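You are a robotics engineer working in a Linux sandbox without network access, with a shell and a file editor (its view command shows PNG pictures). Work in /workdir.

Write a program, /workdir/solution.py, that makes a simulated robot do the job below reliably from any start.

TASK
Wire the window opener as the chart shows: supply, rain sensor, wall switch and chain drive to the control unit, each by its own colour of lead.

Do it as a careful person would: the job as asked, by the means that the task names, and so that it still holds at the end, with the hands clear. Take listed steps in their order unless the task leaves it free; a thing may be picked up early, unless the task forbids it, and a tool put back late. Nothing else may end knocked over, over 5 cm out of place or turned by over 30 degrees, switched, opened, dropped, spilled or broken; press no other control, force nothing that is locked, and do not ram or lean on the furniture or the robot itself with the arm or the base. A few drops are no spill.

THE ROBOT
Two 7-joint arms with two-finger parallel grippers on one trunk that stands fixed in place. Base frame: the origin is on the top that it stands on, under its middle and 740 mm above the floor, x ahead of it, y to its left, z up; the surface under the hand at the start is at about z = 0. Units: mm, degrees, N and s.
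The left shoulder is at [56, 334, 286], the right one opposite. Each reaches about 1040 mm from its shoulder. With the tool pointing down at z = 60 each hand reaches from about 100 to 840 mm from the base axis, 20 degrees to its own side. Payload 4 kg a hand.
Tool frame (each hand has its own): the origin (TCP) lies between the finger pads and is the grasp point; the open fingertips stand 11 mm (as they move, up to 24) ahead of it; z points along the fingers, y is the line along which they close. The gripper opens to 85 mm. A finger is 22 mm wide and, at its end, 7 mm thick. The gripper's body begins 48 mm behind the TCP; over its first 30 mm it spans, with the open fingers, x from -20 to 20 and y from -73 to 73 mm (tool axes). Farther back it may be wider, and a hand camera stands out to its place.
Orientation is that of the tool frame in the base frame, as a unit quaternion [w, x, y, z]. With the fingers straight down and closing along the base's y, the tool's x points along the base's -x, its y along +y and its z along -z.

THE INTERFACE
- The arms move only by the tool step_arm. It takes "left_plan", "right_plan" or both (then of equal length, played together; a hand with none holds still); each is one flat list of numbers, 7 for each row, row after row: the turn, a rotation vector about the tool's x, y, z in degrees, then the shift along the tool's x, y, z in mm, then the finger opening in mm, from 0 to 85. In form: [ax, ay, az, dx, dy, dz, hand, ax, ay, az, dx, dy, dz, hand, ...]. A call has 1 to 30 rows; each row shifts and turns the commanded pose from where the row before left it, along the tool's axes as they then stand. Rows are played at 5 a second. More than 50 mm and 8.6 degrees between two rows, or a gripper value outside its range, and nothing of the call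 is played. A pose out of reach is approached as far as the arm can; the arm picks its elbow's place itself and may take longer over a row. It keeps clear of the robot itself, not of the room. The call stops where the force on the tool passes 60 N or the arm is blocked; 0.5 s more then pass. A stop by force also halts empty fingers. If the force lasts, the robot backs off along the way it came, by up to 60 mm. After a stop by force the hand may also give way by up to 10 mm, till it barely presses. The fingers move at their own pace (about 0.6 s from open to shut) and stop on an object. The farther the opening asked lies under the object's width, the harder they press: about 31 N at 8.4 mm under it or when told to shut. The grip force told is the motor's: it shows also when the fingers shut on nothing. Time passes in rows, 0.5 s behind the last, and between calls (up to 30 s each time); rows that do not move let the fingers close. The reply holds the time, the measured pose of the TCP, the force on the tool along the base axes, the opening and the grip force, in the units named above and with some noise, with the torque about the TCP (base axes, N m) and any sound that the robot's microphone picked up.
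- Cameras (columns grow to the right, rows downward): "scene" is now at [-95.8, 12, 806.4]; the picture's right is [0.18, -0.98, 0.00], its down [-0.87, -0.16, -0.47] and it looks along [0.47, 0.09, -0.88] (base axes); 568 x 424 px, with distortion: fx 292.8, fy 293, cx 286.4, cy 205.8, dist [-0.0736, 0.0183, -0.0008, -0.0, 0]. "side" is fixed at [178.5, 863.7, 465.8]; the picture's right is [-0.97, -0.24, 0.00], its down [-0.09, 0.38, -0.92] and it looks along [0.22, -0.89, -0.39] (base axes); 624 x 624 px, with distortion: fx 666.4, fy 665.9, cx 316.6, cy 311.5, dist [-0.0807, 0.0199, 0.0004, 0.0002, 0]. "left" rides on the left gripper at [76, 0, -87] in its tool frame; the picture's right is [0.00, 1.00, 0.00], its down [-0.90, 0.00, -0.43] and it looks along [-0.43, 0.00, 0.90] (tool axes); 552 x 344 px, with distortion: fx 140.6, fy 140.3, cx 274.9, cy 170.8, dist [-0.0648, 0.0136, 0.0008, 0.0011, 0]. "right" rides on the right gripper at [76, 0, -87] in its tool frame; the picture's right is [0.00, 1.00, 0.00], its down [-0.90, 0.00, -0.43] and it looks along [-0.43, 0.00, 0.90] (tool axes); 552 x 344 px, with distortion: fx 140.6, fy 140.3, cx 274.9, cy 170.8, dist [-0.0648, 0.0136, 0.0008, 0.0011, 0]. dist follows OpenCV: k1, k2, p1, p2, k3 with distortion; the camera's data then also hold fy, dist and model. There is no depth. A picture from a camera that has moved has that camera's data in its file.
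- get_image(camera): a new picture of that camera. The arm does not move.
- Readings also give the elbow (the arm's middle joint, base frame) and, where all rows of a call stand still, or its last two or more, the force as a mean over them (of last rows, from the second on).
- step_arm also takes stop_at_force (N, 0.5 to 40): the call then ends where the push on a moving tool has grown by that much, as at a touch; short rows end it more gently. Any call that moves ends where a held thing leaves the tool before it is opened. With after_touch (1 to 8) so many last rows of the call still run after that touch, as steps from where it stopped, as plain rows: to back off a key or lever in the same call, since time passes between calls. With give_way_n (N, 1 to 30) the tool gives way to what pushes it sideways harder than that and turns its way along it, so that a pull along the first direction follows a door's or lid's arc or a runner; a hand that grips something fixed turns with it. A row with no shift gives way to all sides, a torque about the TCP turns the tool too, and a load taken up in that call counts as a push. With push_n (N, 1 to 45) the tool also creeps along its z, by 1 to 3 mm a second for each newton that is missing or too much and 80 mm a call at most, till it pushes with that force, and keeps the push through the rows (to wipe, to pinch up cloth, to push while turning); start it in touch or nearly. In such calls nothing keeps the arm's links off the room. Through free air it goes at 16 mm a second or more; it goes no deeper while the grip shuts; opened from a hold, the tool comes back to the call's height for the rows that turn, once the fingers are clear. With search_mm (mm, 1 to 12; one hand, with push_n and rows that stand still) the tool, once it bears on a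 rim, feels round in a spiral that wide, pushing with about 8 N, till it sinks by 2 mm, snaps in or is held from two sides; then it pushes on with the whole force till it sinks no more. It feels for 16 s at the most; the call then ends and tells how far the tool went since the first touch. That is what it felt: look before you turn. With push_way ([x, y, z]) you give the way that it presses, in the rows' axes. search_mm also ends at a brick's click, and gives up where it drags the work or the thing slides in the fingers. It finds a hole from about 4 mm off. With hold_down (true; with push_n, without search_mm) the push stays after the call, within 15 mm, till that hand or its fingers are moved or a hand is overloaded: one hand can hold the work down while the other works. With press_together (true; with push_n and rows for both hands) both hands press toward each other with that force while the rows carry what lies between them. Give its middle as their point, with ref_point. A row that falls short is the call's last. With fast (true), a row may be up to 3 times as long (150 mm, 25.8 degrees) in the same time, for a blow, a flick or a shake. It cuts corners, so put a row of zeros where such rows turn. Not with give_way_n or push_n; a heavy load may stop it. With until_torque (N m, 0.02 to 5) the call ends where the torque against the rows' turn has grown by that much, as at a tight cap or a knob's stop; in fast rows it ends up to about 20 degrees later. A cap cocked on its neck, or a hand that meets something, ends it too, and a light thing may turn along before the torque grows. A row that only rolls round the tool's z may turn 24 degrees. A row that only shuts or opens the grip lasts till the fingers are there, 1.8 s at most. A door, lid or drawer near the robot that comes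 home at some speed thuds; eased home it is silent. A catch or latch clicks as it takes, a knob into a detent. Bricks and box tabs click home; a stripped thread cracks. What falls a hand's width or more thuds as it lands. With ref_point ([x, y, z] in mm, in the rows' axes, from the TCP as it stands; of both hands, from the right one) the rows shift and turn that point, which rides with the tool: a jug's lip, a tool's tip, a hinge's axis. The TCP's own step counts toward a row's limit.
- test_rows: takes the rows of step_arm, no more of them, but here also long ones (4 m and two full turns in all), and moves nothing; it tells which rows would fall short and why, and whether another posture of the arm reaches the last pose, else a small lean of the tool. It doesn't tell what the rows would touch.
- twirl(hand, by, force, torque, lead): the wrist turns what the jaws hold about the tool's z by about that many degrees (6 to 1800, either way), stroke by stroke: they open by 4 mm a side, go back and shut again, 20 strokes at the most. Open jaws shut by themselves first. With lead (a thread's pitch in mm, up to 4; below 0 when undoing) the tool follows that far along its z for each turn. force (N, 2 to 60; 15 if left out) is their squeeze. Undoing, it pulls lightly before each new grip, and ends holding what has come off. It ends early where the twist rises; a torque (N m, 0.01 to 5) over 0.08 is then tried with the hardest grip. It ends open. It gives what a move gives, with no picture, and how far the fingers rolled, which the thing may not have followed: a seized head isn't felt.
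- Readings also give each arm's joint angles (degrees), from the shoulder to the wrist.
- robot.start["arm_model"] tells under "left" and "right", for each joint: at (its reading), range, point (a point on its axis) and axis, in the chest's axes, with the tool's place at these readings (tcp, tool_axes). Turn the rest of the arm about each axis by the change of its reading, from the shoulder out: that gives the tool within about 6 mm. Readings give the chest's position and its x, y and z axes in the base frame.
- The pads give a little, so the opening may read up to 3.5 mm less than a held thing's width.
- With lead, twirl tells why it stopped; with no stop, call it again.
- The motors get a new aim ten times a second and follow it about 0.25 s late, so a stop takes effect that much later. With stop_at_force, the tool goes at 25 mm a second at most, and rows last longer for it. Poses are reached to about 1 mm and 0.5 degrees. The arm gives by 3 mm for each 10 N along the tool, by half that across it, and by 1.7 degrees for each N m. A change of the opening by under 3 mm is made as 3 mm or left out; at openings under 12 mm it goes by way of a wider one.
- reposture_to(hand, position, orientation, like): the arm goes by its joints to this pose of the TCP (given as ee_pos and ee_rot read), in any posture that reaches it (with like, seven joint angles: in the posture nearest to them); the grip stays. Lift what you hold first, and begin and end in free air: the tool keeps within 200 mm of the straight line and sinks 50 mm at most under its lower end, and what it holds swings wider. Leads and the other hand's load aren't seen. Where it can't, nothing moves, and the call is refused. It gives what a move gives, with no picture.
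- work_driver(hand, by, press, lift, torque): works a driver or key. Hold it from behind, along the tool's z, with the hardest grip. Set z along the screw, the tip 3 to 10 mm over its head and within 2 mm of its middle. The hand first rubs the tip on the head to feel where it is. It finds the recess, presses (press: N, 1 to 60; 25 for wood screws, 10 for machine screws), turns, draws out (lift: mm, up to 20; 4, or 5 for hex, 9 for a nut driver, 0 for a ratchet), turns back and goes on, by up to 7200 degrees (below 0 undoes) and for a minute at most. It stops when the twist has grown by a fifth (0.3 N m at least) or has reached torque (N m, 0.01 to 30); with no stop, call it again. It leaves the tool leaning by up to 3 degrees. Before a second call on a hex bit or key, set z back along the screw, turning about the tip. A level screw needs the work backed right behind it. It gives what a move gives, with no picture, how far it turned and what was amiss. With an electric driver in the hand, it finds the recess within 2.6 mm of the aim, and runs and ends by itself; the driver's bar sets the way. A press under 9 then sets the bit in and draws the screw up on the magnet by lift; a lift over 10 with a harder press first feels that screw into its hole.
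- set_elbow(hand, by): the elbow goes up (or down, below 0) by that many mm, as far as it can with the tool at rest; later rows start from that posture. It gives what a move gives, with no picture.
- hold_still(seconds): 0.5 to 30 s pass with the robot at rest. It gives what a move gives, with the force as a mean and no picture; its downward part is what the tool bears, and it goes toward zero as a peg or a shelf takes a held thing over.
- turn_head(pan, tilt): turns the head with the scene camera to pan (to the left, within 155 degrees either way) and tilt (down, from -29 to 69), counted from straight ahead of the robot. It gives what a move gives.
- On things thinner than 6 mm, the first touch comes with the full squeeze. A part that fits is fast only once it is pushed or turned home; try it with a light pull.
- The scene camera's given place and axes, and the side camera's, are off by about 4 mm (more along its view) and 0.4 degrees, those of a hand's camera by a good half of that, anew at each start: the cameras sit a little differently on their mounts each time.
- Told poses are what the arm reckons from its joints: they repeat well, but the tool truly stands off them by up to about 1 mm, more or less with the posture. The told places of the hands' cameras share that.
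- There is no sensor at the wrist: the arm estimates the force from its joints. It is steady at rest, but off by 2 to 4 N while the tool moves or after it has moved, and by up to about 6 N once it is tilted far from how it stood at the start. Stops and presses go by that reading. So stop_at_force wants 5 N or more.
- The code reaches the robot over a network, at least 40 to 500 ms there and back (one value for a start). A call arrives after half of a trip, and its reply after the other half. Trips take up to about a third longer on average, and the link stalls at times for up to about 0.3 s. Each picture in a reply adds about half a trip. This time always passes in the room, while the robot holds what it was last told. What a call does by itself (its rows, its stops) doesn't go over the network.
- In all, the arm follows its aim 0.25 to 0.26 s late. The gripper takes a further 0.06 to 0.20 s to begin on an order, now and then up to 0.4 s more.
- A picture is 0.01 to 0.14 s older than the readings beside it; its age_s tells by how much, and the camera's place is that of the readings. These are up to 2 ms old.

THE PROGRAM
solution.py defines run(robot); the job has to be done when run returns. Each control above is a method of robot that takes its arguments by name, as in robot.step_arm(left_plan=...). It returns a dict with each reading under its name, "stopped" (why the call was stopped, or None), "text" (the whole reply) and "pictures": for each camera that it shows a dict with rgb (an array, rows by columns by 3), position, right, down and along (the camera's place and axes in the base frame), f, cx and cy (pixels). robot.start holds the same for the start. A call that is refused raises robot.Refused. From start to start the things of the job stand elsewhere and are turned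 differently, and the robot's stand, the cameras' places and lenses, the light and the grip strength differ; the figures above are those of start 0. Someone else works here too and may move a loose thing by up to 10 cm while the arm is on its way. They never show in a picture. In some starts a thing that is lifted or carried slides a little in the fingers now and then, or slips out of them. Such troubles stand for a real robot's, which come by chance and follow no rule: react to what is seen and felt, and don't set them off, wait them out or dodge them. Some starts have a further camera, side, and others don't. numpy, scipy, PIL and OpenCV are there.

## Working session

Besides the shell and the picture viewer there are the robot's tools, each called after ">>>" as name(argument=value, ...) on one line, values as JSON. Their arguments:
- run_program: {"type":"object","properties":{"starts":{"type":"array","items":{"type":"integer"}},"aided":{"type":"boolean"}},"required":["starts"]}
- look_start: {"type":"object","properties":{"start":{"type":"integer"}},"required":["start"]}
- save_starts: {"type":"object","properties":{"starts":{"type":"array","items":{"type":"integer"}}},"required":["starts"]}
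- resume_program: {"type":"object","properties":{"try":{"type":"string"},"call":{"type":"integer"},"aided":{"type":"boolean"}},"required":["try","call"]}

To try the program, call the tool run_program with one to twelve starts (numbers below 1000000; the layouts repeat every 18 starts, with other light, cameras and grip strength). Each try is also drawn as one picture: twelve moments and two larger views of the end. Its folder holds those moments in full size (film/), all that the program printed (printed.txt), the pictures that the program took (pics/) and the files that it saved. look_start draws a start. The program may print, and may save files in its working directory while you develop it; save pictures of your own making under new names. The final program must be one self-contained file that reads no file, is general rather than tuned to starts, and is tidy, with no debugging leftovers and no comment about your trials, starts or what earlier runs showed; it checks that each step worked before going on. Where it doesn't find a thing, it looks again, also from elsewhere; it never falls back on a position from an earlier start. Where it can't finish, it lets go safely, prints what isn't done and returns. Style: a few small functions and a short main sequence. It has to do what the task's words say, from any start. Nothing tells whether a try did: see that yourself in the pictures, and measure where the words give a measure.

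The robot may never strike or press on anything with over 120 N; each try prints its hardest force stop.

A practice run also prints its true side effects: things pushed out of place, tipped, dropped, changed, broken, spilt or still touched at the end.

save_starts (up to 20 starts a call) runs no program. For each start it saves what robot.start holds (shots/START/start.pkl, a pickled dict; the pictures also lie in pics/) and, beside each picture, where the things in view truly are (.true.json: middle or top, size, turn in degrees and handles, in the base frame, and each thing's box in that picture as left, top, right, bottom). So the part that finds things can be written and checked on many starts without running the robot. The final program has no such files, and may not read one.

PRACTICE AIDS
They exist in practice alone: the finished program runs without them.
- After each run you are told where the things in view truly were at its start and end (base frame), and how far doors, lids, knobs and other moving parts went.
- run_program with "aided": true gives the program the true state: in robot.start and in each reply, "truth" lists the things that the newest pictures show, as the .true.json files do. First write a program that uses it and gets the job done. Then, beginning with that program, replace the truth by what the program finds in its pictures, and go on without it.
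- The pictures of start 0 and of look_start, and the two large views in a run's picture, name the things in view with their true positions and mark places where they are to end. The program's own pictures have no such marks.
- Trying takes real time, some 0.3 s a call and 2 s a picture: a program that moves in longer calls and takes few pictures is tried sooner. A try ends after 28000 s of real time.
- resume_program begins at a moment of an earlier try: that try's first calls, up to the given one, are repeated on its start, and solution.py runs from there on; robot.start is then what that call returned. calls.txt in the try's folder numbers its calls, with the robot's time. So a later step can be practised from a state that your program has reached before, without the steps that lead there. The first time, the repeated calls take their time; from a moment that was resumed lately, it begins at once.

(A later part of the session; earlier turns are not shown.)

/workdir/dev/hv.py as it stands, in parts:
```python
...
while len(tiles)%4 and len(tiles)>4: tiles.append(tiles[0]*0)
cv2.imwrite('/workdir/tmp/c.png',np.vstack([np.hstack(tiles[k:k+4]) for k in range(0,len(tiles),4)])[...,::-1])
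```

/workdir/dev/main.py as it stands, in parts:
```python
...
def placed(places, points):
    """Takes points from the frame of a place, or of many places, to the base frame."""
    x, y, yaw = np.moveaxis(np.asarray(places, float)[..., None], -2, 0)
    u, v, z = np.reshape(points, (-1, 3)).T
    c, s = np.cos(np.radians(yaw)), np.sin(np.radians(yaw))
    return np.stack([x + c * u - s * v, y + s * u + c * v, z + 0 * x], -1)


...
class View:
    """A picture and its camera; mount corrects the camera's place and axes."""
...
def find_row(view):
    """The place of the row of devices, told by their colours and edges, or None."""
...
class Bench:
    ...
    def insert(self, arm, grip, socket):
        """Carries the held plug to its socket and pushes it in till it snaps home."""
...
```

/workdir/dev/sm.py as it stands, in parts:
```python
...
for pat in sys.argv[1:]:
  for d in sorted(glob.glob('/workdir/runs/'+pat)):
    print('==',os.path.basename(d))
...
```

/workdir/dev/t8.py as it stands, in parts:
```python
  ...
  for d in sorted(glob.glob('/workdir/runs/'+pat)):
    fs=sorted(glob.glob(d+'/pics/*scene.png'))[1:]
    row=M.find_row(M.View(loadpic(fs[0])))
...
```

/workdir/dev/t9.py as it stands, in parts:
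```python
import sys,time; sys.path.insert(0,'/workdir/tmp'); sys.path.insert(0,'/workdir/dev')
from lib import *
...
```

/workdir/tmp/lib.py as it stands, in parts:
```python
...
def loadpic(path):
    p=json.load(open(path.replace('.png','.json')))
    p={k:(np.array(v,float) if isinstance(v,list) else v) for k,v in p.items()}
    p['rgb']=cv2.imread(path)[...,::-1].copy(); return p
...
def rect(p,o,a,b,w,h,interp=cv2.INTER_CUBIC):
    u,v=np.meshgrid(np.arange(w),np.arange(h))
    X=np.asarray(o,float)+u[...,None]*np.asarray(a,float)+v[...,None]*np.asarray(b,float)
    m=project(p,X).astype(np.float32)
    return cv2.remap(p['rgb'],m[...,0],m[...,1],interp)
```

```bash
cd /workdir/dev; python3 sm.py '013_*' | grep -v '^     (' | grep -v 'supply\|POWER' | cut -c1-150 | uniq -f1 -c | cut -c6-
```

```text
 1 == 013_start0
 1  100 RAIN   r [-32 165 -90] -4,180,r-20,t0,o24 in[-4 -1 24] mv1 g16.3/16.3 F2 lay
 1  116 RAIN   r [-110  122  -72] -4,0,r0,t12,o24 in[ 5  0 20] mv1 g15.2/14.8 F17 drawn snap press
 2  145  <blue lead: the plug is not where it was seen>
 1  155  SCAN <blue lead: the plug is not where it was seen>
 1  187 rain s r [-111   60  -48] -4,0,r0,t12,o24 in[64 -6 32] mv51 g2.3/2.3 F9 SCAN sweep28 lay
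 2  239  SCAN <blue lead: the plug is not where it was seen>
 1  310 rain s l [-84  46 -14] -4,0,r0,t12,o24 in[30 19 26] mv20 g2.3/2.3 F5 SCAN drawn <blue lead: the plug did not come up with the hand>
 1  353 rain s r [-26  40   0] -50,0,r0,t12,o24 <blue lead: the fingers came down on something>
 1  365 rain s l [ -45   36 -160] 16,0,r0,t-32,o24 g0.0/0.0 F3 sweep-4 <blue lead: the plug did not come up with the hand>
 1  381 rain s l [-25  44 -24] -50,0,r0,t12,o24 SCAN <blue lead: the fingers came down on something>
 1  417 rain s l [-26  44 -26] -50,0,r0,t12,o24 in[42 21 31] mv48 g2.7/2.7 F6 SCAN sweep-20 <blue lead: the plug did not come up with the hand>
 1  457 rain s l [-25  43 -27] -38,45,r0,t12,o38 SCAN <blue lead: the fingers came down on something>
 1  494 rain s l [-28  44 -19] -38,0,r0,t12,o24 SCAN <blue lead: the fingers came down on something>
 1  530 rain s r [-27  43 -21] -38,0,r0,t12,o24 SCAN <blue lead: the fingers came down on something>
 1  574 rain s l [-27  43 -20] -50,0,r0,t12,o24 in[43 23 30] mv34 g4.2/4.2 F9 SCAN sweep-12 lay
 1  614  <ead(self.robot.step_arm(**{self.name + '_plan': np.ravel(rows[i:i + 30]).tolist()}, **options))> <               for i in range(0, len(rows), 3
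 1 == 013_start10
 1  106 rain s l [-52  79 -99] -16,0,r8,t22,o24 in[15  1 30] mv1 g15.6/15.2 F4 drawn lay
 1  123 rain s l [-94  35 -82] 0,0,r0,t12,o24 in[2 0 4] mv23 g15.2/0.0 F39 search ! in row 5 (left): the arm was blocked (hand on something outside) pres
 1  170 RAIN   l [-30 173  -9] -4,0,r0,t12,o24 in[ 3  0 19] mv16 g15.2/0.0 F39 search press press <blue lead: the plug did not snap in>
 1  214 rain s l [-30  27 -11] -8,0,r0,t22,o24 in[12 -1 17] mv8 g15.2/15.2 F26 drawn search lay <blue lead: the plug did not snap in>
 1  241 RAIN   l [-97 153  -5] 0,0,r0,t12,o24 in[ 2  0 25] mv6 g15.2/15.2 F28 search snap press
 1  272 rain s l [-62  31 -26] -4,0,r0,t12,o24 in[ 44  -8 -11] mv60 g12.8/2.0 F5 SCAN drawn sweep12 lay
 1  320 rain s l [-26   0 -12] -38,0,r0,t12,o24 <blue lead: the fingers came down on something>
 1  334 rain s l [-28  -3 -13] 8,0,r16,t12,o21 in[-4  0 19] mv1 g14.8/14.8 F6 lay
 1  350 rain s l [-65  63   4] -4,0,r0,t12,o24 in[ 6  0 25] mv6 g14.8/14.8 F19 drawn sweep28 snap press
 1  379 wall s r [-74 -25  75] -4,0,r0,t12,o24 in[ 5  0 21] mv1 g14.8/14.8 F17 search snap press
 1  409 SWITCH r [-120  -62   80] -4,0,r0,t12,o24 in[ 6  0 21] mv1 g14.8/14.8 F14 snap press
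 1  433 chain  r [-164 -157   92] 0,0,r8,t12,o24 in[ 0  0 22] mv1 g15.2/15.2 F13 sweep4 snap press
 1  461 MOTOR  l [-197 -162   83] -4,180,r0,t-12,o24 in[-5  0 20] mv1 g14.8/14.8 F17 snap press
 1  487  
 1 == 013_start11
 1  102 rain s l [-69 112 -54] -4,0,r0,t12,o24 in[ 7  0 20] mv1 g15.2/14.8 F18 snap press
 1  128 RAIN   l [-111   78  -45] -4,0,r0,t12,o24 in[ 6  0 20] mv1 g15.2/14.8 F15 sweep28 snap press
 1  152 wall s r [-86 -59 116] -4,0,r0,t12,o24 in[ 5 -1 20] mv2 g14.8/14.8 F18 snap press
 1  177 SWITCH r [-124 -101   91] -4,0,r0,t12,o24 in[ 4 -1 21] mv2 g15.2/14.8 F25 snap press
 1  207 chain  r [-235   -8  115] -4,0,r0,t12,o24 in[ 3 -1 22] mv2 g15.2/14.8 F22 snap press
 1  232 MOTOR  l [-264  -70   94] -4,180,r0,t-12,o24 in[-4  0 20] mv1 g14.8/14.8 F10 snap press
 1  255  
 1 == 013_start13
 1  103 RAIN   l [-103  126  -71] -4,0,r0,t12,o24 in[ 7  1 20] mv4 g15.2/15.2 F30 snap press
 1  131 rain s l [-160    3  -66] -4,0,r0,t12,o24 in[ 6  1 20] mv1 g14.8/14.8 F19 snap press
 1  157 SWITCH r [ -61 -148  121] -4,0,r-8,t12,o24 in[ 5  0 22] mv1 g15.2/14.8 F17 snap press
 1  180 wall s r [-209   -6  126] -4,0,r0,t12,o24 in[ 5  1 21] mv1 g15.2/14.8 F17 snap press
 1  207 chain  r [-162 -159   92] -8,0,r0,t0,o24 g0.0/0.0 F2 sweep-44 <black lead: the plug did not come up with the hand>
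 1  221 chain  r [-126 -183   89] -4,0,r0,t12,o24 in[ 2  1 19] mv2 g14.8/14.8 F13 sweep-36 search snap press
 1  245 MOTOR  l [-209 -161   91] -4,180,r0,t-12,o24 in[-3  0 19] mv1 g14.8/15.2 F14 drawn sweep-28 snap press
 1  270  
 1 == 013_start14
 1  105 RAIN   l [-38 168 -76] -4,0,r16,t0,o24 in[ 6  0 24] mv1 g16.3/16.3 F1 lay
 1  122 RAIN   l [-89 102 -67] -4,0,r0,t12,o24 in[ 5  0 17] mv1 g15.2/15.2 F31 sweep20 search snap press
 8  154  SCAN <blue lead: the plug is not where it was seen>
 1  423 rain s r [-167  148  115] -26,0,r0,t12,o24 in[-92  97  -1] mv36 g3.7/3.2 F1 SCAN drawn lay
 1  466 rain s r [-126   57  142] -4,0,r0,t12,o24 in[-80  51   3] mv148 g2.3/2.3 F6 SCAN drawn lay
 1  518 rain s l [-57  30  -8] -4,0,r0,t12,o24 in[34 -7 24] mv15 g2.3/2.3 F6 sweep12 <blue lead: the plug did not come up with the hand>
 1  532 rain s l [ -73   25 -174] 0,0,r0,t12,o24 in[-47   6   8] mv14 g3.2/3.2 F3 drawn <blue lead: the plug did not come up with the hand>
 1  549 rain s l [-101   44  -43] -8,0,r0,t12,o24 g0.0/0.0 F4 SCAN drawn <blue lead: the plug did not come up with the hand>
 1  590 rain s l [-64  27 -19] 0,0,r0,t12,o24 SCAN <ead(self.robot.step_arm(**{self.name + '_plan': np.ravel(rows[i:i + 30]).tolist()}, **options))> <   
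 1 == 013_start15
 1  104 RAIN   l [-49 101 -69] -4,0,r0,t12,o24 in[ 5  0 22] mv1 g15.1/14.8 F18 drawn snap press
 1  130 rain s r [-83  38 155] 0,0,r0,t12,o21 in[-13   0  16] mv1 g15.1/14.8 F6 drawn lay <blue lead: the plug slipped or its lead caught>
 1  149 rain s l [ -83  100 -132] -8,0,r0,t12,o24 in[ 4  1 17] mv2 g15.1/14.8 F29 drawn ! in row 5 (left): the arm was blocked press lay <blue lead: the 
 1  190 rain s l [-90  58 -44] -4,0,r0,t12,o24 in[ 5 -1 25] mv5 g15.1/14.8 F3 sweep20 lay <blue lead: the plug slipped or its lead caught>
 1  213 rain s r [-28 126 -32] -8,0,r0,t12,o24 in[ 8  0 24] mv4 g15.1/14.8 F25 snap press
 1  239 SWITCH l [ -38 -200   84] 0,0,r-8,t12,o24 in[ 2  0 21] mv2 g15.1/14.8 F18 snap press
 1  265 wall s r [ -86 -195   85] 0,0,r0,t12,o24 in[ 2  0 21] mv1 g15.1/14.8 F15 drawn snap press
 1  290 chain  r [-155    5  108] -4,0,r0,t12,o24 in[ 4  0 21] mv2 g15.1/15.1 F9 snap
 1  309 MOTOR  r [-183  -95   83] -4,0,r0,t12,o24 in[ 4  0 20] mv1 g14.8/14.8 F15 snap press
 1  333  
 1 == 013_start16
 1  102 RAIN   l [ -63  104 -120] -4,0,r8,t12,o24 in[ 5  0 24] mv1 g15.6/15.1 F12 drawn snap press
 1  124 rain s l [-141  -17  -81] -4,0,r0,t12,o24 in[ 6  1 20] mv1 g15.1/14.9 F19 snap press
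 1  150 wall s r [ -52 -101   66] -4,0,r0,t12,o24 in[ 6 -1 20] mv1 g14.9/15.1 F25 snap press
 1  175 SWITCH r [-94 -78  68] -4,0,r0,t12,o24 in[ 6  0 20] mv1 g15.1/14.9 F11 snap press
 1  198 chain  r [-185  -71  103] 0,0,r0,t12,o24 in[-1  0 19] mv1 g15.1/14.9 F18 sweep4 snap press
 1  225 MOTOR  l [-268 -161  111] -4,180,r0,t-12,o24 in[-4  1 20] mv1 g14.9/14.9 F11 snap
 1  244  
 1 == 013_start17
 1  101 rain s l [-90   8 -82] -4,0,r0,t12,o24 in[ 7  0 21] mv1 g14.8/14.8 F14 snap press
 1  125 RAIN   r [-140   16  -55] -4,0,r0,t12,o24 in[ 6  0 20] mv2 g14.8/14.8 F32 snap press
 1  152 SWITCH l [ -94 -145   72] -4,0,r0,t12,o24 in[ 5  0 20] mv1 g14.8/14.8 F16 snap press
 1  179 wall s r [-150   23   64] -4,0,r0,t12,o24 in[ 7  0 20] mv2 g14.8/14.8 F24 drawn snap press
 1  207 chain  r [-202  -24   90] -4,0,r0,t12,o24 in[ 4  0 20] mv1 g14.8/14.8 F9 snap press
 1  229 MOTOR  r [-250  -26   86] -4,0,r0,t12,o24 in[ 5  0 21] mv1 g14.8/14.8 F14 snap press
 1  252  
 1 == 013_start2
 1  100 RAIN   l [-56 101 -95] -4,0,r0,t12,o24 in[ 6  0 20] mv1 g15.1/14.8 F18 drawn snap press
 1  125 rain s l [-123  -17  -56] -4,0,r0,t12,o24 in[ 7  0 20] mv1 g15.1/14.8 F20 snap press
 1  151 wall s r [-71 -66  94] -4,0,r-8,t12,o24 in[ 5  0 24] mv1 g14.8/14.8 F13 snap press
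 1  177 SWITCH r [-120  -93   72] -4,0,r0,t12,o24 in[ 6  0 20] mv1 g15.1/14.8 F12 snap press
 1  201 chain  l [-244 -164   86] -4,180,r0,t-12,o24 in[-4  0 21] mv1 g15.1/14.8 F19 drawn snap press
 1  227 MOTOR  r [-177 -133   92] -4,0,r8,t12,o24 in[ 2  0 20] mv1 g15.1/15.1 F12 sweep4 snap press
 1  250  
 1 == 013_start7
 1  103 RAIN   l [ -84  107 -114] -4,0,r0,t12,o24 in[ 5  1 22] mv2 g14.7/14.7 F13 drawn snap press
 1  128 rain s r [-134  116  -68] -4,0,r0,t12,o24 in[ 7  1 22] mv1 g14.7/15.2 F18 drawn sweep-12 snap press
 1  154 SWITCH r [ -53 -103  113] -4,0,r-8,t12,o24 in[ 7  0 22] mv2 g15.2/14.7 F17 snap press
 1  179 wall s r [-108  -51   62] -4,0,r0,t12,o24 in[18  0 25] mv1 g15.2/14.7 F8 snap
 1  202 chain  r [-87  13  61] -4,0,r0,t12,o24 in[ 3  0 21] mv1 g15.2/14.7 F19 drawn snap press
 1  227 MOTOR  r [-130   30   59] -4,0,r0,t12,o24 in[ 3  0 20] mv1 g15.2/14.7 F12 snap press
 1  251  
 1 == 013_start8
 1  100 rain s l [-108   -3  -96] -4,0,r0,t12,o24 in[ 6  0 20] mv1 g14.8/15.3 F13 snap press
 1  123 RAIN   l [-151   35  -59] -4,0,r0,t12,o24 in[ 6  0 20] mv1 g14.8/14.8 F14 snap press
 1  151 SWITCH r [ -29 -180   99] -4,0,r-20,t-12,o24 in[ 6 -1 25] mv1 g16.8/16.8 F4 lay
 1  167 SWITCH r [ -92 -133   73] -4,0,r0,t12,o24 in[ 6  0 20] mv1 g14.8/14.8 F15 snap press
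 1  193 wall s r [-28 -85  -4] -4,0,r0,t12,o24 in[ 6  0 21] mv1 g14.8/15.3 F9 snap
 1  212 chain  r [-195  -66   81] -4,0,r0,t12,o24 in[ 5  0 20] mv1 g15.3/14.8 F20 snap press
 1  236 MOTOR  r [-241  -72   87] -8,0,r0,t0,o24 in[ 9  0 17] mv2 g15.3/14.8 F10 snap press
 1  258  
 1 == 013_start9
 1  101 rain s l [-88  46 -81] -4,0,r0,t12,o24 in[ 6  0 22] mv1 g14.8/14.8 F28 search snap press
15  130  SCAN <blue lead: the plug is not where it was seen>
 1  608  <ot.reposture_to(hand=self.name, position=self.home[:3].tolist(), orientation=[w, x, y, z],> <              ~~~~~~~~~~~~~~~~~~~~~~~^^^^^^^^^^^^^
```

```bash
cd /workdir/dev; cat > sv.py <<'E'
"""sv.py run:i,j,k ...: the scene pictures of runs, rectified in the row's frame"""
import sys,glob; sys.path.insert(0,'/workdir/tmp'); sys.path.insert(0,'/workdir/dev')
from lib import *
import main as M
tiles=[]
for spec in sys.argv[1:]:
    r,sel=spec.split(':'); d=glob.glob('/workdir/runs/'+r)[0]
    fs=sorted(glob.glob(d+'/pics/*scene.png'),key=lambda f:int(f.split('/')[-1].split('_')[0]))[1:]
    row=M.find_row(M.View(loadpic(fs[0])))
    for i in map(int,sel.split(',')):
        o=M.placed(row,(20,360,7.5))[0]; a=M.placed((0,0,row[2]),(0,-1.5,0))[0]; b=M.placed((0,0,row[2]),(-1.5,0,0))[0]
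        t=rect(loadpic(fs[i]),o,a,b,480,220); cv2.putText(t,r+' '+str(i),(5,212),0,.5,(255,0,255),1); tiles.append(t)
while len(tiles)%3: tiles.append(tiles[0]*0)
cv2.imwrite('/workdir/tmp/c.png',np.vstack([np.hstack(tiles[k:k+3]) for k in range(0,len(tiles),3)])[...,::-1])
E
python3 sv.py 013_start0:3,4,5 013_start14:3,4,5 013_start9:3,5,8 013_start10:3,4,5 013_start15:3,4,5
```

```text
(no output)
```

View /workdir/tmp/c.png

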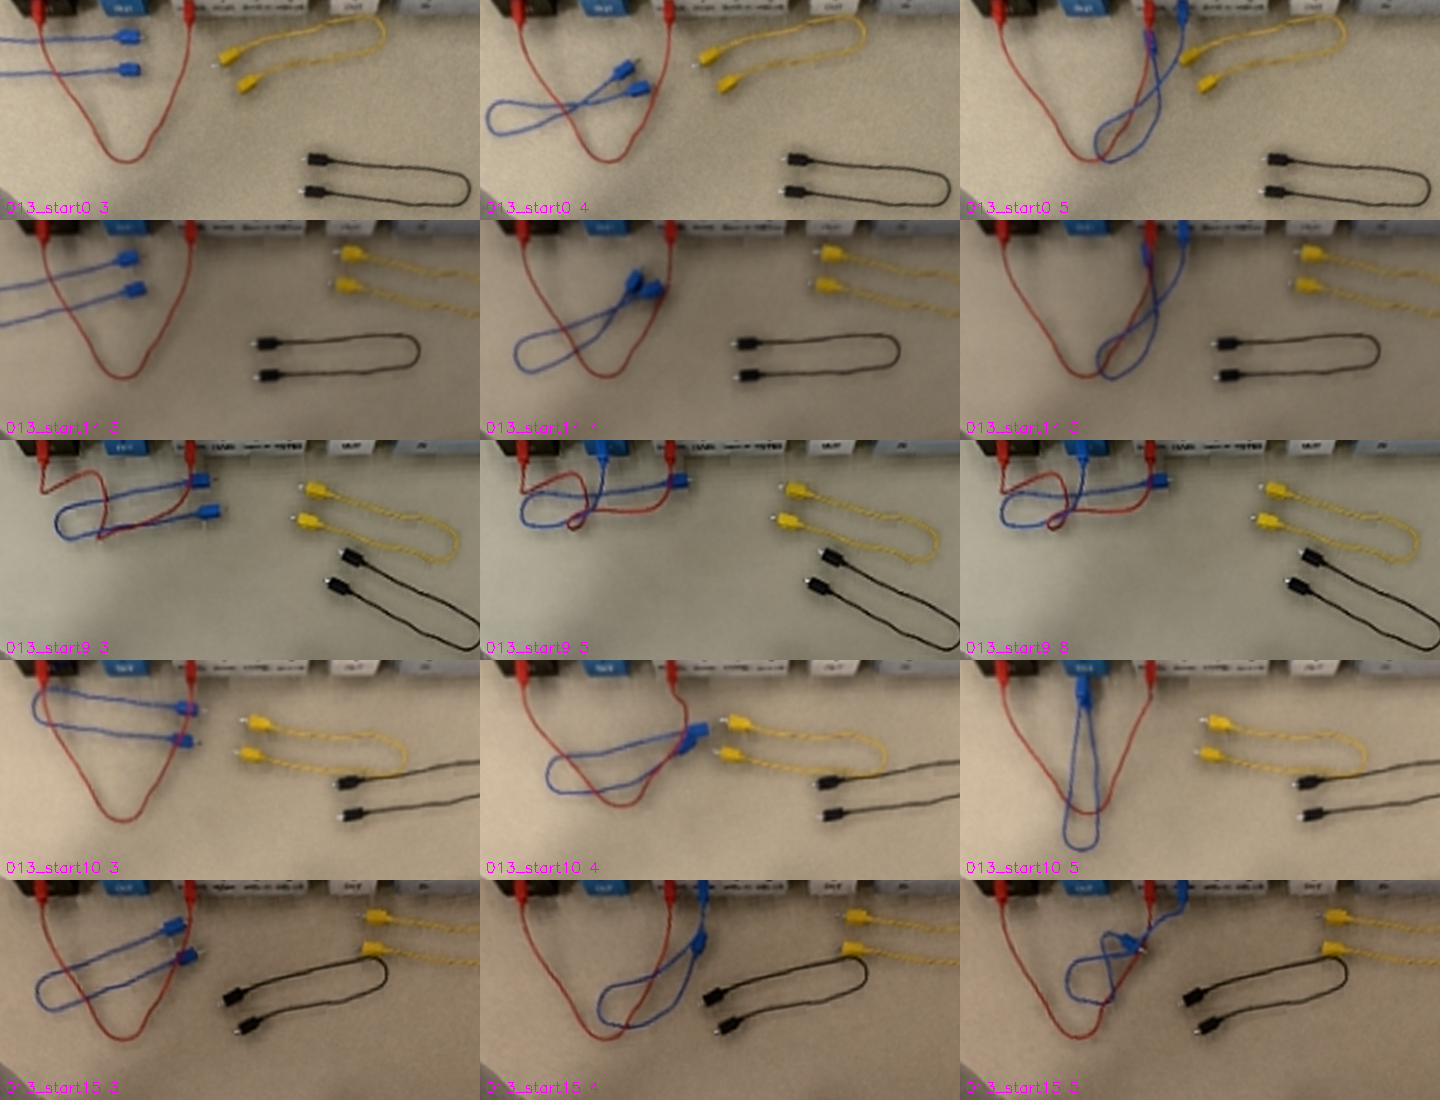

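```bash
cd /workdir/runs; awk '/^241 t/,/^272 t/' 013_start10/log.txt | grep -v 'find_plugs (.,.,\[4[34][0-9.]* *[0-9.]* *[-0-9. ]*\]) ' | cut -c1-170; awk '/^190 t/,/^213 t/' 013_start15/log.txt | grep -v 'find_plugs (.,.,\[4[34][0-9.]* *[0-9.]* *[-0-9. ]*\]) ' | cut -c1-170 | sed -n '10,22p'; for r in 9:101 15:130 7:179; do awk "/^${r#*:} t/{f=1} f&&/find_plugs/{print} f&&/# inspect/{exit}" 013_start${r%:*}/log.txt | cut -c1-170; done; grep -m3 -n 'get_i left' <(awk '/^130 t/,/^200 t/' 013_start9/log.txt); cat ../dev/ds.py ../dev/t11.py
```

```text
241 t0 get_i scene red[424, 87, 37] red[424, 300, 38] blu[347, 171, 8] blu[345, 167, 23] yel[320, 4, 8] yel[366, -8, 8] bla[229, -150, 8] bla[277, -142, 8]
# open_sockets () -> (rain sensor,RAIN,wall switch,SWITCH,chain drive,MOTOR)
# plan ((left,right),[-86.2 155.7 -1.6],RAIN) -> (left,G(-4,0,r0,t12,o24,d19.7))
242 t506 step_ l n11 [320. 172.8 134. -1.6 -0.1 12.1] F[1 -2 0] g38.0 stops so far: 1
243 t508 step_ l n1 [318.9 173. 132.8 -1.7 -0. 12.1] F[1 -1 0] g38.0 stops so far: 1
244 t0 get_i left
# find_plugs (.,.,[439. 14.5 -0. ],[-86.2 155.7 -1.6],(130,130)) -> ([-96.6 153.2 -5. ] q1.37)
# clutter 16:0/0 8:0/0 0:0/0 -4:0/0 -8:0/0 -16:0/0 -26:0/0 -38:0/0 -50:0/0
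# inspect (left,G(-4,0,r0,t12,o24,d19.7),[-86.2 155.7 -1.6],blue) -> ([-96.6 153.2 -5. ],.)
# plan ((left),[-96.6 153.2 -5. ],RAIN,.) -> (left,G(0,0,r0,t12,o24,d19.7))
245 t509 step_ l n1 [338.5 167.7 120.5 -4.8 -0.1 11.9] F[0 -3 0] g24.0 stops so far: 1
246 t510 step_ l n1 [338.5 167.7 120.6 -4.8 -0.1 12.1] F[0 -3 0] g24.0 stops so far: 1
247 t512 step_ l n4 [338.1 168.6 66.2 -5.3 0.3 11.9] F[2 -2 0] g24.0 stops so far: 1
248 t512 step_ l n1 [338.3 168.1 66. -5.3 0.3 11.9] F[2 -2 0] g24.0 stops so far: 1
249 t517 step_ l n20 [338.8 168.9 27.4 -4.7 0. 11.8] F[2 -2 -1] g24.0 stop_at_force stops so far: 1
# entry 0
# straddle (left,G(0,0,r0,t12,o24,d19.7),[-96.6 153.2 -5. ],.) -> False
250 t518 step_ l n1 [338.5 168. 32.4 -4.7 -0.2 12.1] F[2 -2 -2] g24.0 stops so far: 1
251 t520 step_ l n2 [338.6 167.9 32.3 -4.7 -0.2 12.1] F[2 -2 -2] g15.2 in[2.2 0.2 25.3] stops so far: 1
252 t523 step_ l n13 [338.5 168.3 26.1 -4.7 -0.1 12.4] F[1 -3 -1] g14.8 in[3.4 -0.3 19.3] stop_at_force stops so far: 1 / stopped in row 12 (left): force
253 t524 step_ l n2 [338.8 168.3 26.2 -4.6 -0.2 12. ] F[2 -3 -1] g14.8 in[3.3 -0.3 19.3] stops so far: 1
254 t526 step_ l n7 [337.9 168.6 81.2 -4.6 -0.2 12. ] F[1 -3 -2] g14.8 in[3.2 -0. 19.3] stop_at_force stops so far: 1
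# pick (left,G(0,0,r0,t12,o24,d19.7),[-96.6 153.2 -5. ],.) -> G(0,0,r0,t12,o24,d19.1)
255 t533 step_ l n12 [381.5 37.9 81.2 -0.2 0.1 12.3] F[2 -2 -1] g14.8 in[2.5 -0.1 19.2] stop_at_force stops so far: 1
256 t534 step_ l n3 [382.2 38.9 56.5 -0.2 0.1 11.8] F[1 -2 1] g14.8 in[2.9 -0.1 19.5] stops so far: 1
257 t535 step_ l n2 [402. 39.3 56.4 0.3 -0. 11.8] F[0 -3 0] g14.8 in[3.1 0.3 19.4] stops so far: 1
258 t536 step_ l n1 [401.7 39.3 56.4 0.3 -0. 11.8] F[0 -3 0] g14.8 in[3.4 0.3 19.5] stops so far: 1
259 t539 step_ l n22 [407.9 38.8 56.5 -0.1 0.2 11.5] F[0 -2 0] g14.8 in[3.3 -0.1 19.5] stop_at_force stops so far: 1 / stopped in row 14 (left): force
260 t547 step_ l n5 [409. 40. 58.2 -1.7 0.3 9.3] F[1 -2 -2] g15.2 in[3. -0.1 18.9] push_n,search_mm,push_way the left tool went since the first touch: [1.3, 0.8, 1.6] / s
261 t549 step_ l n5 [408.7 39.3 56.8 -0.2 -0.1 11.7] F[-6 -3 -3] g15.2 in[3.3 0.2 19.9] stops so far: 1
262 t551 step_ l n5 [409. 39.3 56.8 -0.5 0. 11.6] F[-12 -3 -1] g15.2 in[3.1 0.3 19.8] stops so far: 1
263 t552 step_ l n5 [410.8 39.1 56.9 -0.1 0.4 11.9] F[-18 -3 1] g15.2 in[3.1 0.2 20. ] stops so far: 1
264 t554 step_ l n5 [414.1 39. 56.3 0.1 -0.2 12.1] F[-19 -2 2] g15.2 in[2.9 -0.1 19.3] stops so far: 1
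265 t555 step_ l n5 [415.3 39.2 56.8 -0.2 0.1 11.5] F[-24 -3 3] g15.2 in[2.8 0.2 19.8] stops so far: 1
266 t557 step_ l n5 [416.6 39. 57. -0.2 0.1 11.4] F[-28 -3 2] g15.2 in[2.5 0. 19.9] stops so far: 1
267 t559 step_ l n5 [419.9 38.9 56.5 0.1 -0. 12.1] F[-28 -3 2] g15.2 in[3.1 -0.1 19.6] heard: snap / stops so far: 1
268 t560 step_ l n5 [419.6 39. 56.1 0.4 -0.4 12.9] F[-2 -5 -6] g15.2 in[3.2 -0.1 19.3] stops so far: 1
# press (left,[421. 38.6 56.7 -0. 0. 12. ],[1. -0. 0.],[0.5 -3.4 -0.2]) -> None
# insert (left,G(0,0,r0,t12,o24,d19.1),RAIN) -> None
269 t562 step_ l n2 [419.6 39. 56.1 0.3 -0.4 12.9] F[1 -2 -1] g24.0 stops so far: 1
270 t563 step_ l n4 [422.1 40.3 138.2 0.8 -0.4 13.4] F[2 -2 1] g24.0 stops so far: 1
271 t567 step_ l n14 [409.2 478.1 429.3 22.1 -0. 0.2] F[0 -4 0] g24.0 j[-6 9 21 75 -3 97 5] stops so far: 1
272 t0 get_i scene red[424, 86, 38] red[424, 300, 38] blu[427, 39, 38] blu[409, 39, 53] yel[320, 4, 8] yel[366, -8, 8] bla[229, -150, 8] bla[277, -142, 8]
# plan ((left),[-90.1 58. -43.7],rain sensor,.) -> (left,G(-4,0,r0,t12,o24,d19.7))
194 t432 step_ l n2 [362.5 110.6 119. -43.9 0.1 12. ] F[-1 0 1] g23.5 stops so far: 1
195 t433 step_ l n1 [362.3 111.1 119.3 -43.9 0.2 12.3] F[0 1 0] g23.5 stops so far: 1
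196 t434 step_ l n1 [360.6 111.2 120.3 -43.5 -0.3 12. ] F[0 0 0] g23.5 stops so far: 1
197 t435 step_ l n1 [360.6 111.2 120.4 -43.5 -0.3 12. ] F[0 -1 0] g23.5 stops so far: 1
198 t437 step_ l n4 [361. 110.2 66.9 -43.8 0.3 12. ] F[-1 0 1] g23.5 stops so far: 1
199 t438 step_ l n1 [361. 110.4 66.8 -43.8 0.3 12. ] F[-1 0 1] g23.5 stops so far: 1
200 t443 step_ l n21 [361.4 110.8 26. -43.9 0.2 11.9] F[1 0 1] g23.5 stop_at_force stops so far: 1
201 t445 step_ l n9 [344. 127.7 26.9 -43.8 -0.3 12. ] F[2 0 2] g23.5 stop_at_force stops so far: 1
# entry 20
# straddle (left,G(-4,0,r0,t12,o24,d19.7),[-90.1 58. -43.7],.) -> False
202 t446 step_ l n1 [344. 127.7 31.7 -43.8 -0.3 12. ] F[0 0 -1] g23.5 stops so far: 1
203 t448 step_ l n2 [344.3 127.4 31.9 -43.8 -0.3 12. ] F[0 0 -1] g15.1 in[4.8 -0.8 25.4] stops so far: 1
# find_plugs (.,.,[443. 16. -0.6]) -> ()
# find_plugs (.,.,[443. 16. -0.6]) -> ([-85.4 44.2 -76.9] q0.97,[-40.8 55.7 -82.5] q0.66)
# find_plugs (.,.,[443. 16. -0.6]) -> ([-100.2 -98.9 73.7] q0.98,[-54.2 -112.1 71.9] q0.93)
# find_plugs (.,.,[443. 16. -0.6]) -> ([-198.7 -146.3 63.1] q1.22,[-155.8 -167.8 62.5] q1.17)
# find_plugs (.,.,[439.7 15.4 0. ],[-85.4 44.2 -76.9],(130,130)) -> ([-87.9 46.3 -81.3] q1.25,[-41.4 62.2 -81.9] q0.79)
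# find_plugs (.,.,[441.5 72.5 -0.7]) -> ()
# find_plugs (.,.,[441.5 72.5 -0.7]) -> ([-80.2 36.4 165.6] q0.97)
# find_plugs (.,.,[441.5 72.5 -0.7]) -> ([-82.8 -195.8 85.1] q0.99,[-34.8 -202. 83.2] q0.94)
# find_plugs (.,.,[441.5 72.5 -0.7]) -> ([-198.7 -11.4 116.9] q1.12,[-157.4 12. 116.9] q1.05)
# find_plugs (.,.,[439.3 64.8 -0.1],[-80.2 36.4 165.6],(130,130)) -> ([-83.2 37.8 155.1] q1.13,[-135.7 114.7 120.1] q0.61)
# find_plugs (.,.,[437. 18.5 -0.7]) -> ()
# find_plugs (.,.,[437. 18.5 -0.7]) -> ()
# find_plugs (.,.,[437. 18.5 -0.7]) -> ([-103.7 -52.4 59.5] q1.09)
# find_plugs (.,.,[437. 18.5 -0.7]) -> ([-128.4 29.5 66.4] q1.19,[-83.7 11.6 63.2] q1.18)
# find_plugs (.,.,[440. 15.5 -0. ],[-103.7 -52.4 59.5],(130,130)) -> ([-107.9 -50.8 61.9] q1.28)
9:133 t0 get_i left
13:136 t0 get_i left
17:139 t0 get_i left
"""inspect pictures of practice runs, with the true plug middles where the run was aided"""
import sys,glob,re,os; sys.path.insert(0,'/workdir/tmp'); sys.path.insert(0,'/workdir/dev')
from lib import *
import main as M
def arr(s): return np.array([float(x) for x in s.split()])
def cases(*pats):
  for pat in pats:
    for d in sorted(glob.glob('/workdir/runs/'+pat)):
        L=open(d+'/log.txt').read().split('\n')
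        fs=[f for f in sorted(glob.glob(d+'/pics/*.png')) if not os.path.basename(f).startswith('000')]
        k=-1; mounts={}; poses={}; last=None; sock=None; T=[]
        for i,l in enumerate(L):
            m=re.match(r'\d+ t\d+ \w+ ([lr]) n\d+ \[([^\]]*)\]',l)
            if m: poses[m[1]]=arr(m[2]); last=m[1]
            if l.startswith('# fit_s'): mounts[last]=arr(re.findall(r'\[([^\]]*)\]',l.split('->')[1])[1])
            if l.startswith('# open_s'): seated={s for s in M.SOCKETS if s.name not in l.split('->')[1].strip(' ()').split(',')}; sock=None
            if l.startswith('# plan'): sock=[s for s in M.SOCKETS if '],'+s.name in l][0]
            m=re.match(r'(\d+) t0 get_i (\w+)',l)
            if m:
                k+=1
                if m[2]=='scene': T=[(c,np.array(eval(p),float)) for c,p in re.findall(r'(\w\w\w)(\[[^\]]*\])',l)]
                elif sock and '(130,130)' in L[i+1]:
                    a=re.findall(r'\[([^\]]*)\]',L[i+1]); row=arr(a[0])
                    yield dict(name=f'{d[14:]}:{m[1]}',view=M.View(loadpic(fs[k]),mounts[m[2][0]]),row=row,place=arr(a[1]),colour=sock.colour,seated=seated,poses=dict(poses),
                               truth=[M.within(row,p)[0] for c,p in T if c==sock.colour[:3] and p[2]<25])
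def maps(c):
    class A: opening=24
    b=M.Bench.__new__(M.Bench); b.seated=c['seated']; b.hands=[]
    for p in c['poses'].values(): a=A(); a.pose=p; b.hands.append(a)
    return b.maps(c['view'],c['row'])
def scenes(*pats):
  for pat in pats:
    for d in sorted(glob.glob('/workdir/runs/'+pat)):
        L=open(d+'/log.txt').read().split('\n')
        fs=[f for f in sorted(glob.glob(d+'/pics/*.png')) if not os.path.basename(f).startswith('000')]
        k=-1; prev=None; true_row=None
        for i,l in enumerate(L):
            if l.startswith('# fit_s'): true_row=arr(re.findall(r'\[([^\]]*)\]',l.split('->')[1])[0])
            m=re.match(r'(\d+) t0 get_i (\w+)',l)
            if m:
                k+=1
                if m[2]=='scene' and i+5<len(L) and L[i+5].startswith('# open_s') and l.split('scene')[1]!=prev:
                    prev=l.split('scene')[1]
                    T=[(c,np.array(eval(p),float)) for c,p in re.findall(r'(\w\w\w)(\[[^\]]*\])',l)]
                    row=arr(re.findall(r'\[([^\]]*)\]',L[i+1])[0])
                    seated={s for s in M.SOCKETS if any(c==s.colour[:3] and np.linalg.norm(M.within(true_row,p)[0]-(-14,s.y,38))<5 for c,p in T)}
                    yield dict(name=f'{d[14:]}:{m[1]}',view=M.View(loadpic(fs[k])),row=row,seated=seated,poses={},
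                               truth={col:[M.within(true_row,p)[0] for c,p in T if c==col[:3] and p[2]<25] for col in ('red','blue','yellow','black')})
from ds import *
np.set_printoptions(precision=0,suppress=True,linewidth=200)
E=[];Q=[]
for c in cases(*sys.argv[1:]):
    mp=maps(c); ps=M.find_plugs(c['view'],mp[c['colour']],c['row'],c['place'],(130,130))
    T=[t for t in c['truth'] if np.abs(t[:2]-c['place'][:2]).max()<120]
    bad=False
    for t in T:
        e=min([np.linalg.norm(p.place[:2]-t[:2]) for p in ps],default=99); E.append(e); bad|=e>4.5
    for p in ps:
        e=min([np.linalg.norm(p.place[:2]-t[:2]) for t in c['truth']],default=99); bad|=e>8
        if e<4.5: Q.append(p.match)
    if bad: print(c['name'],c['colour'],*T,'|',*[f'{p.place}{p.match:.2f}' for p in ps])
E=np.array(E); print(len(E),np.median(E).round(2),np.percentile(E,80).round(2),(E>4.5).sum(),np.percentile(Q,[0,5,50,100]).round(2).tolist())
```

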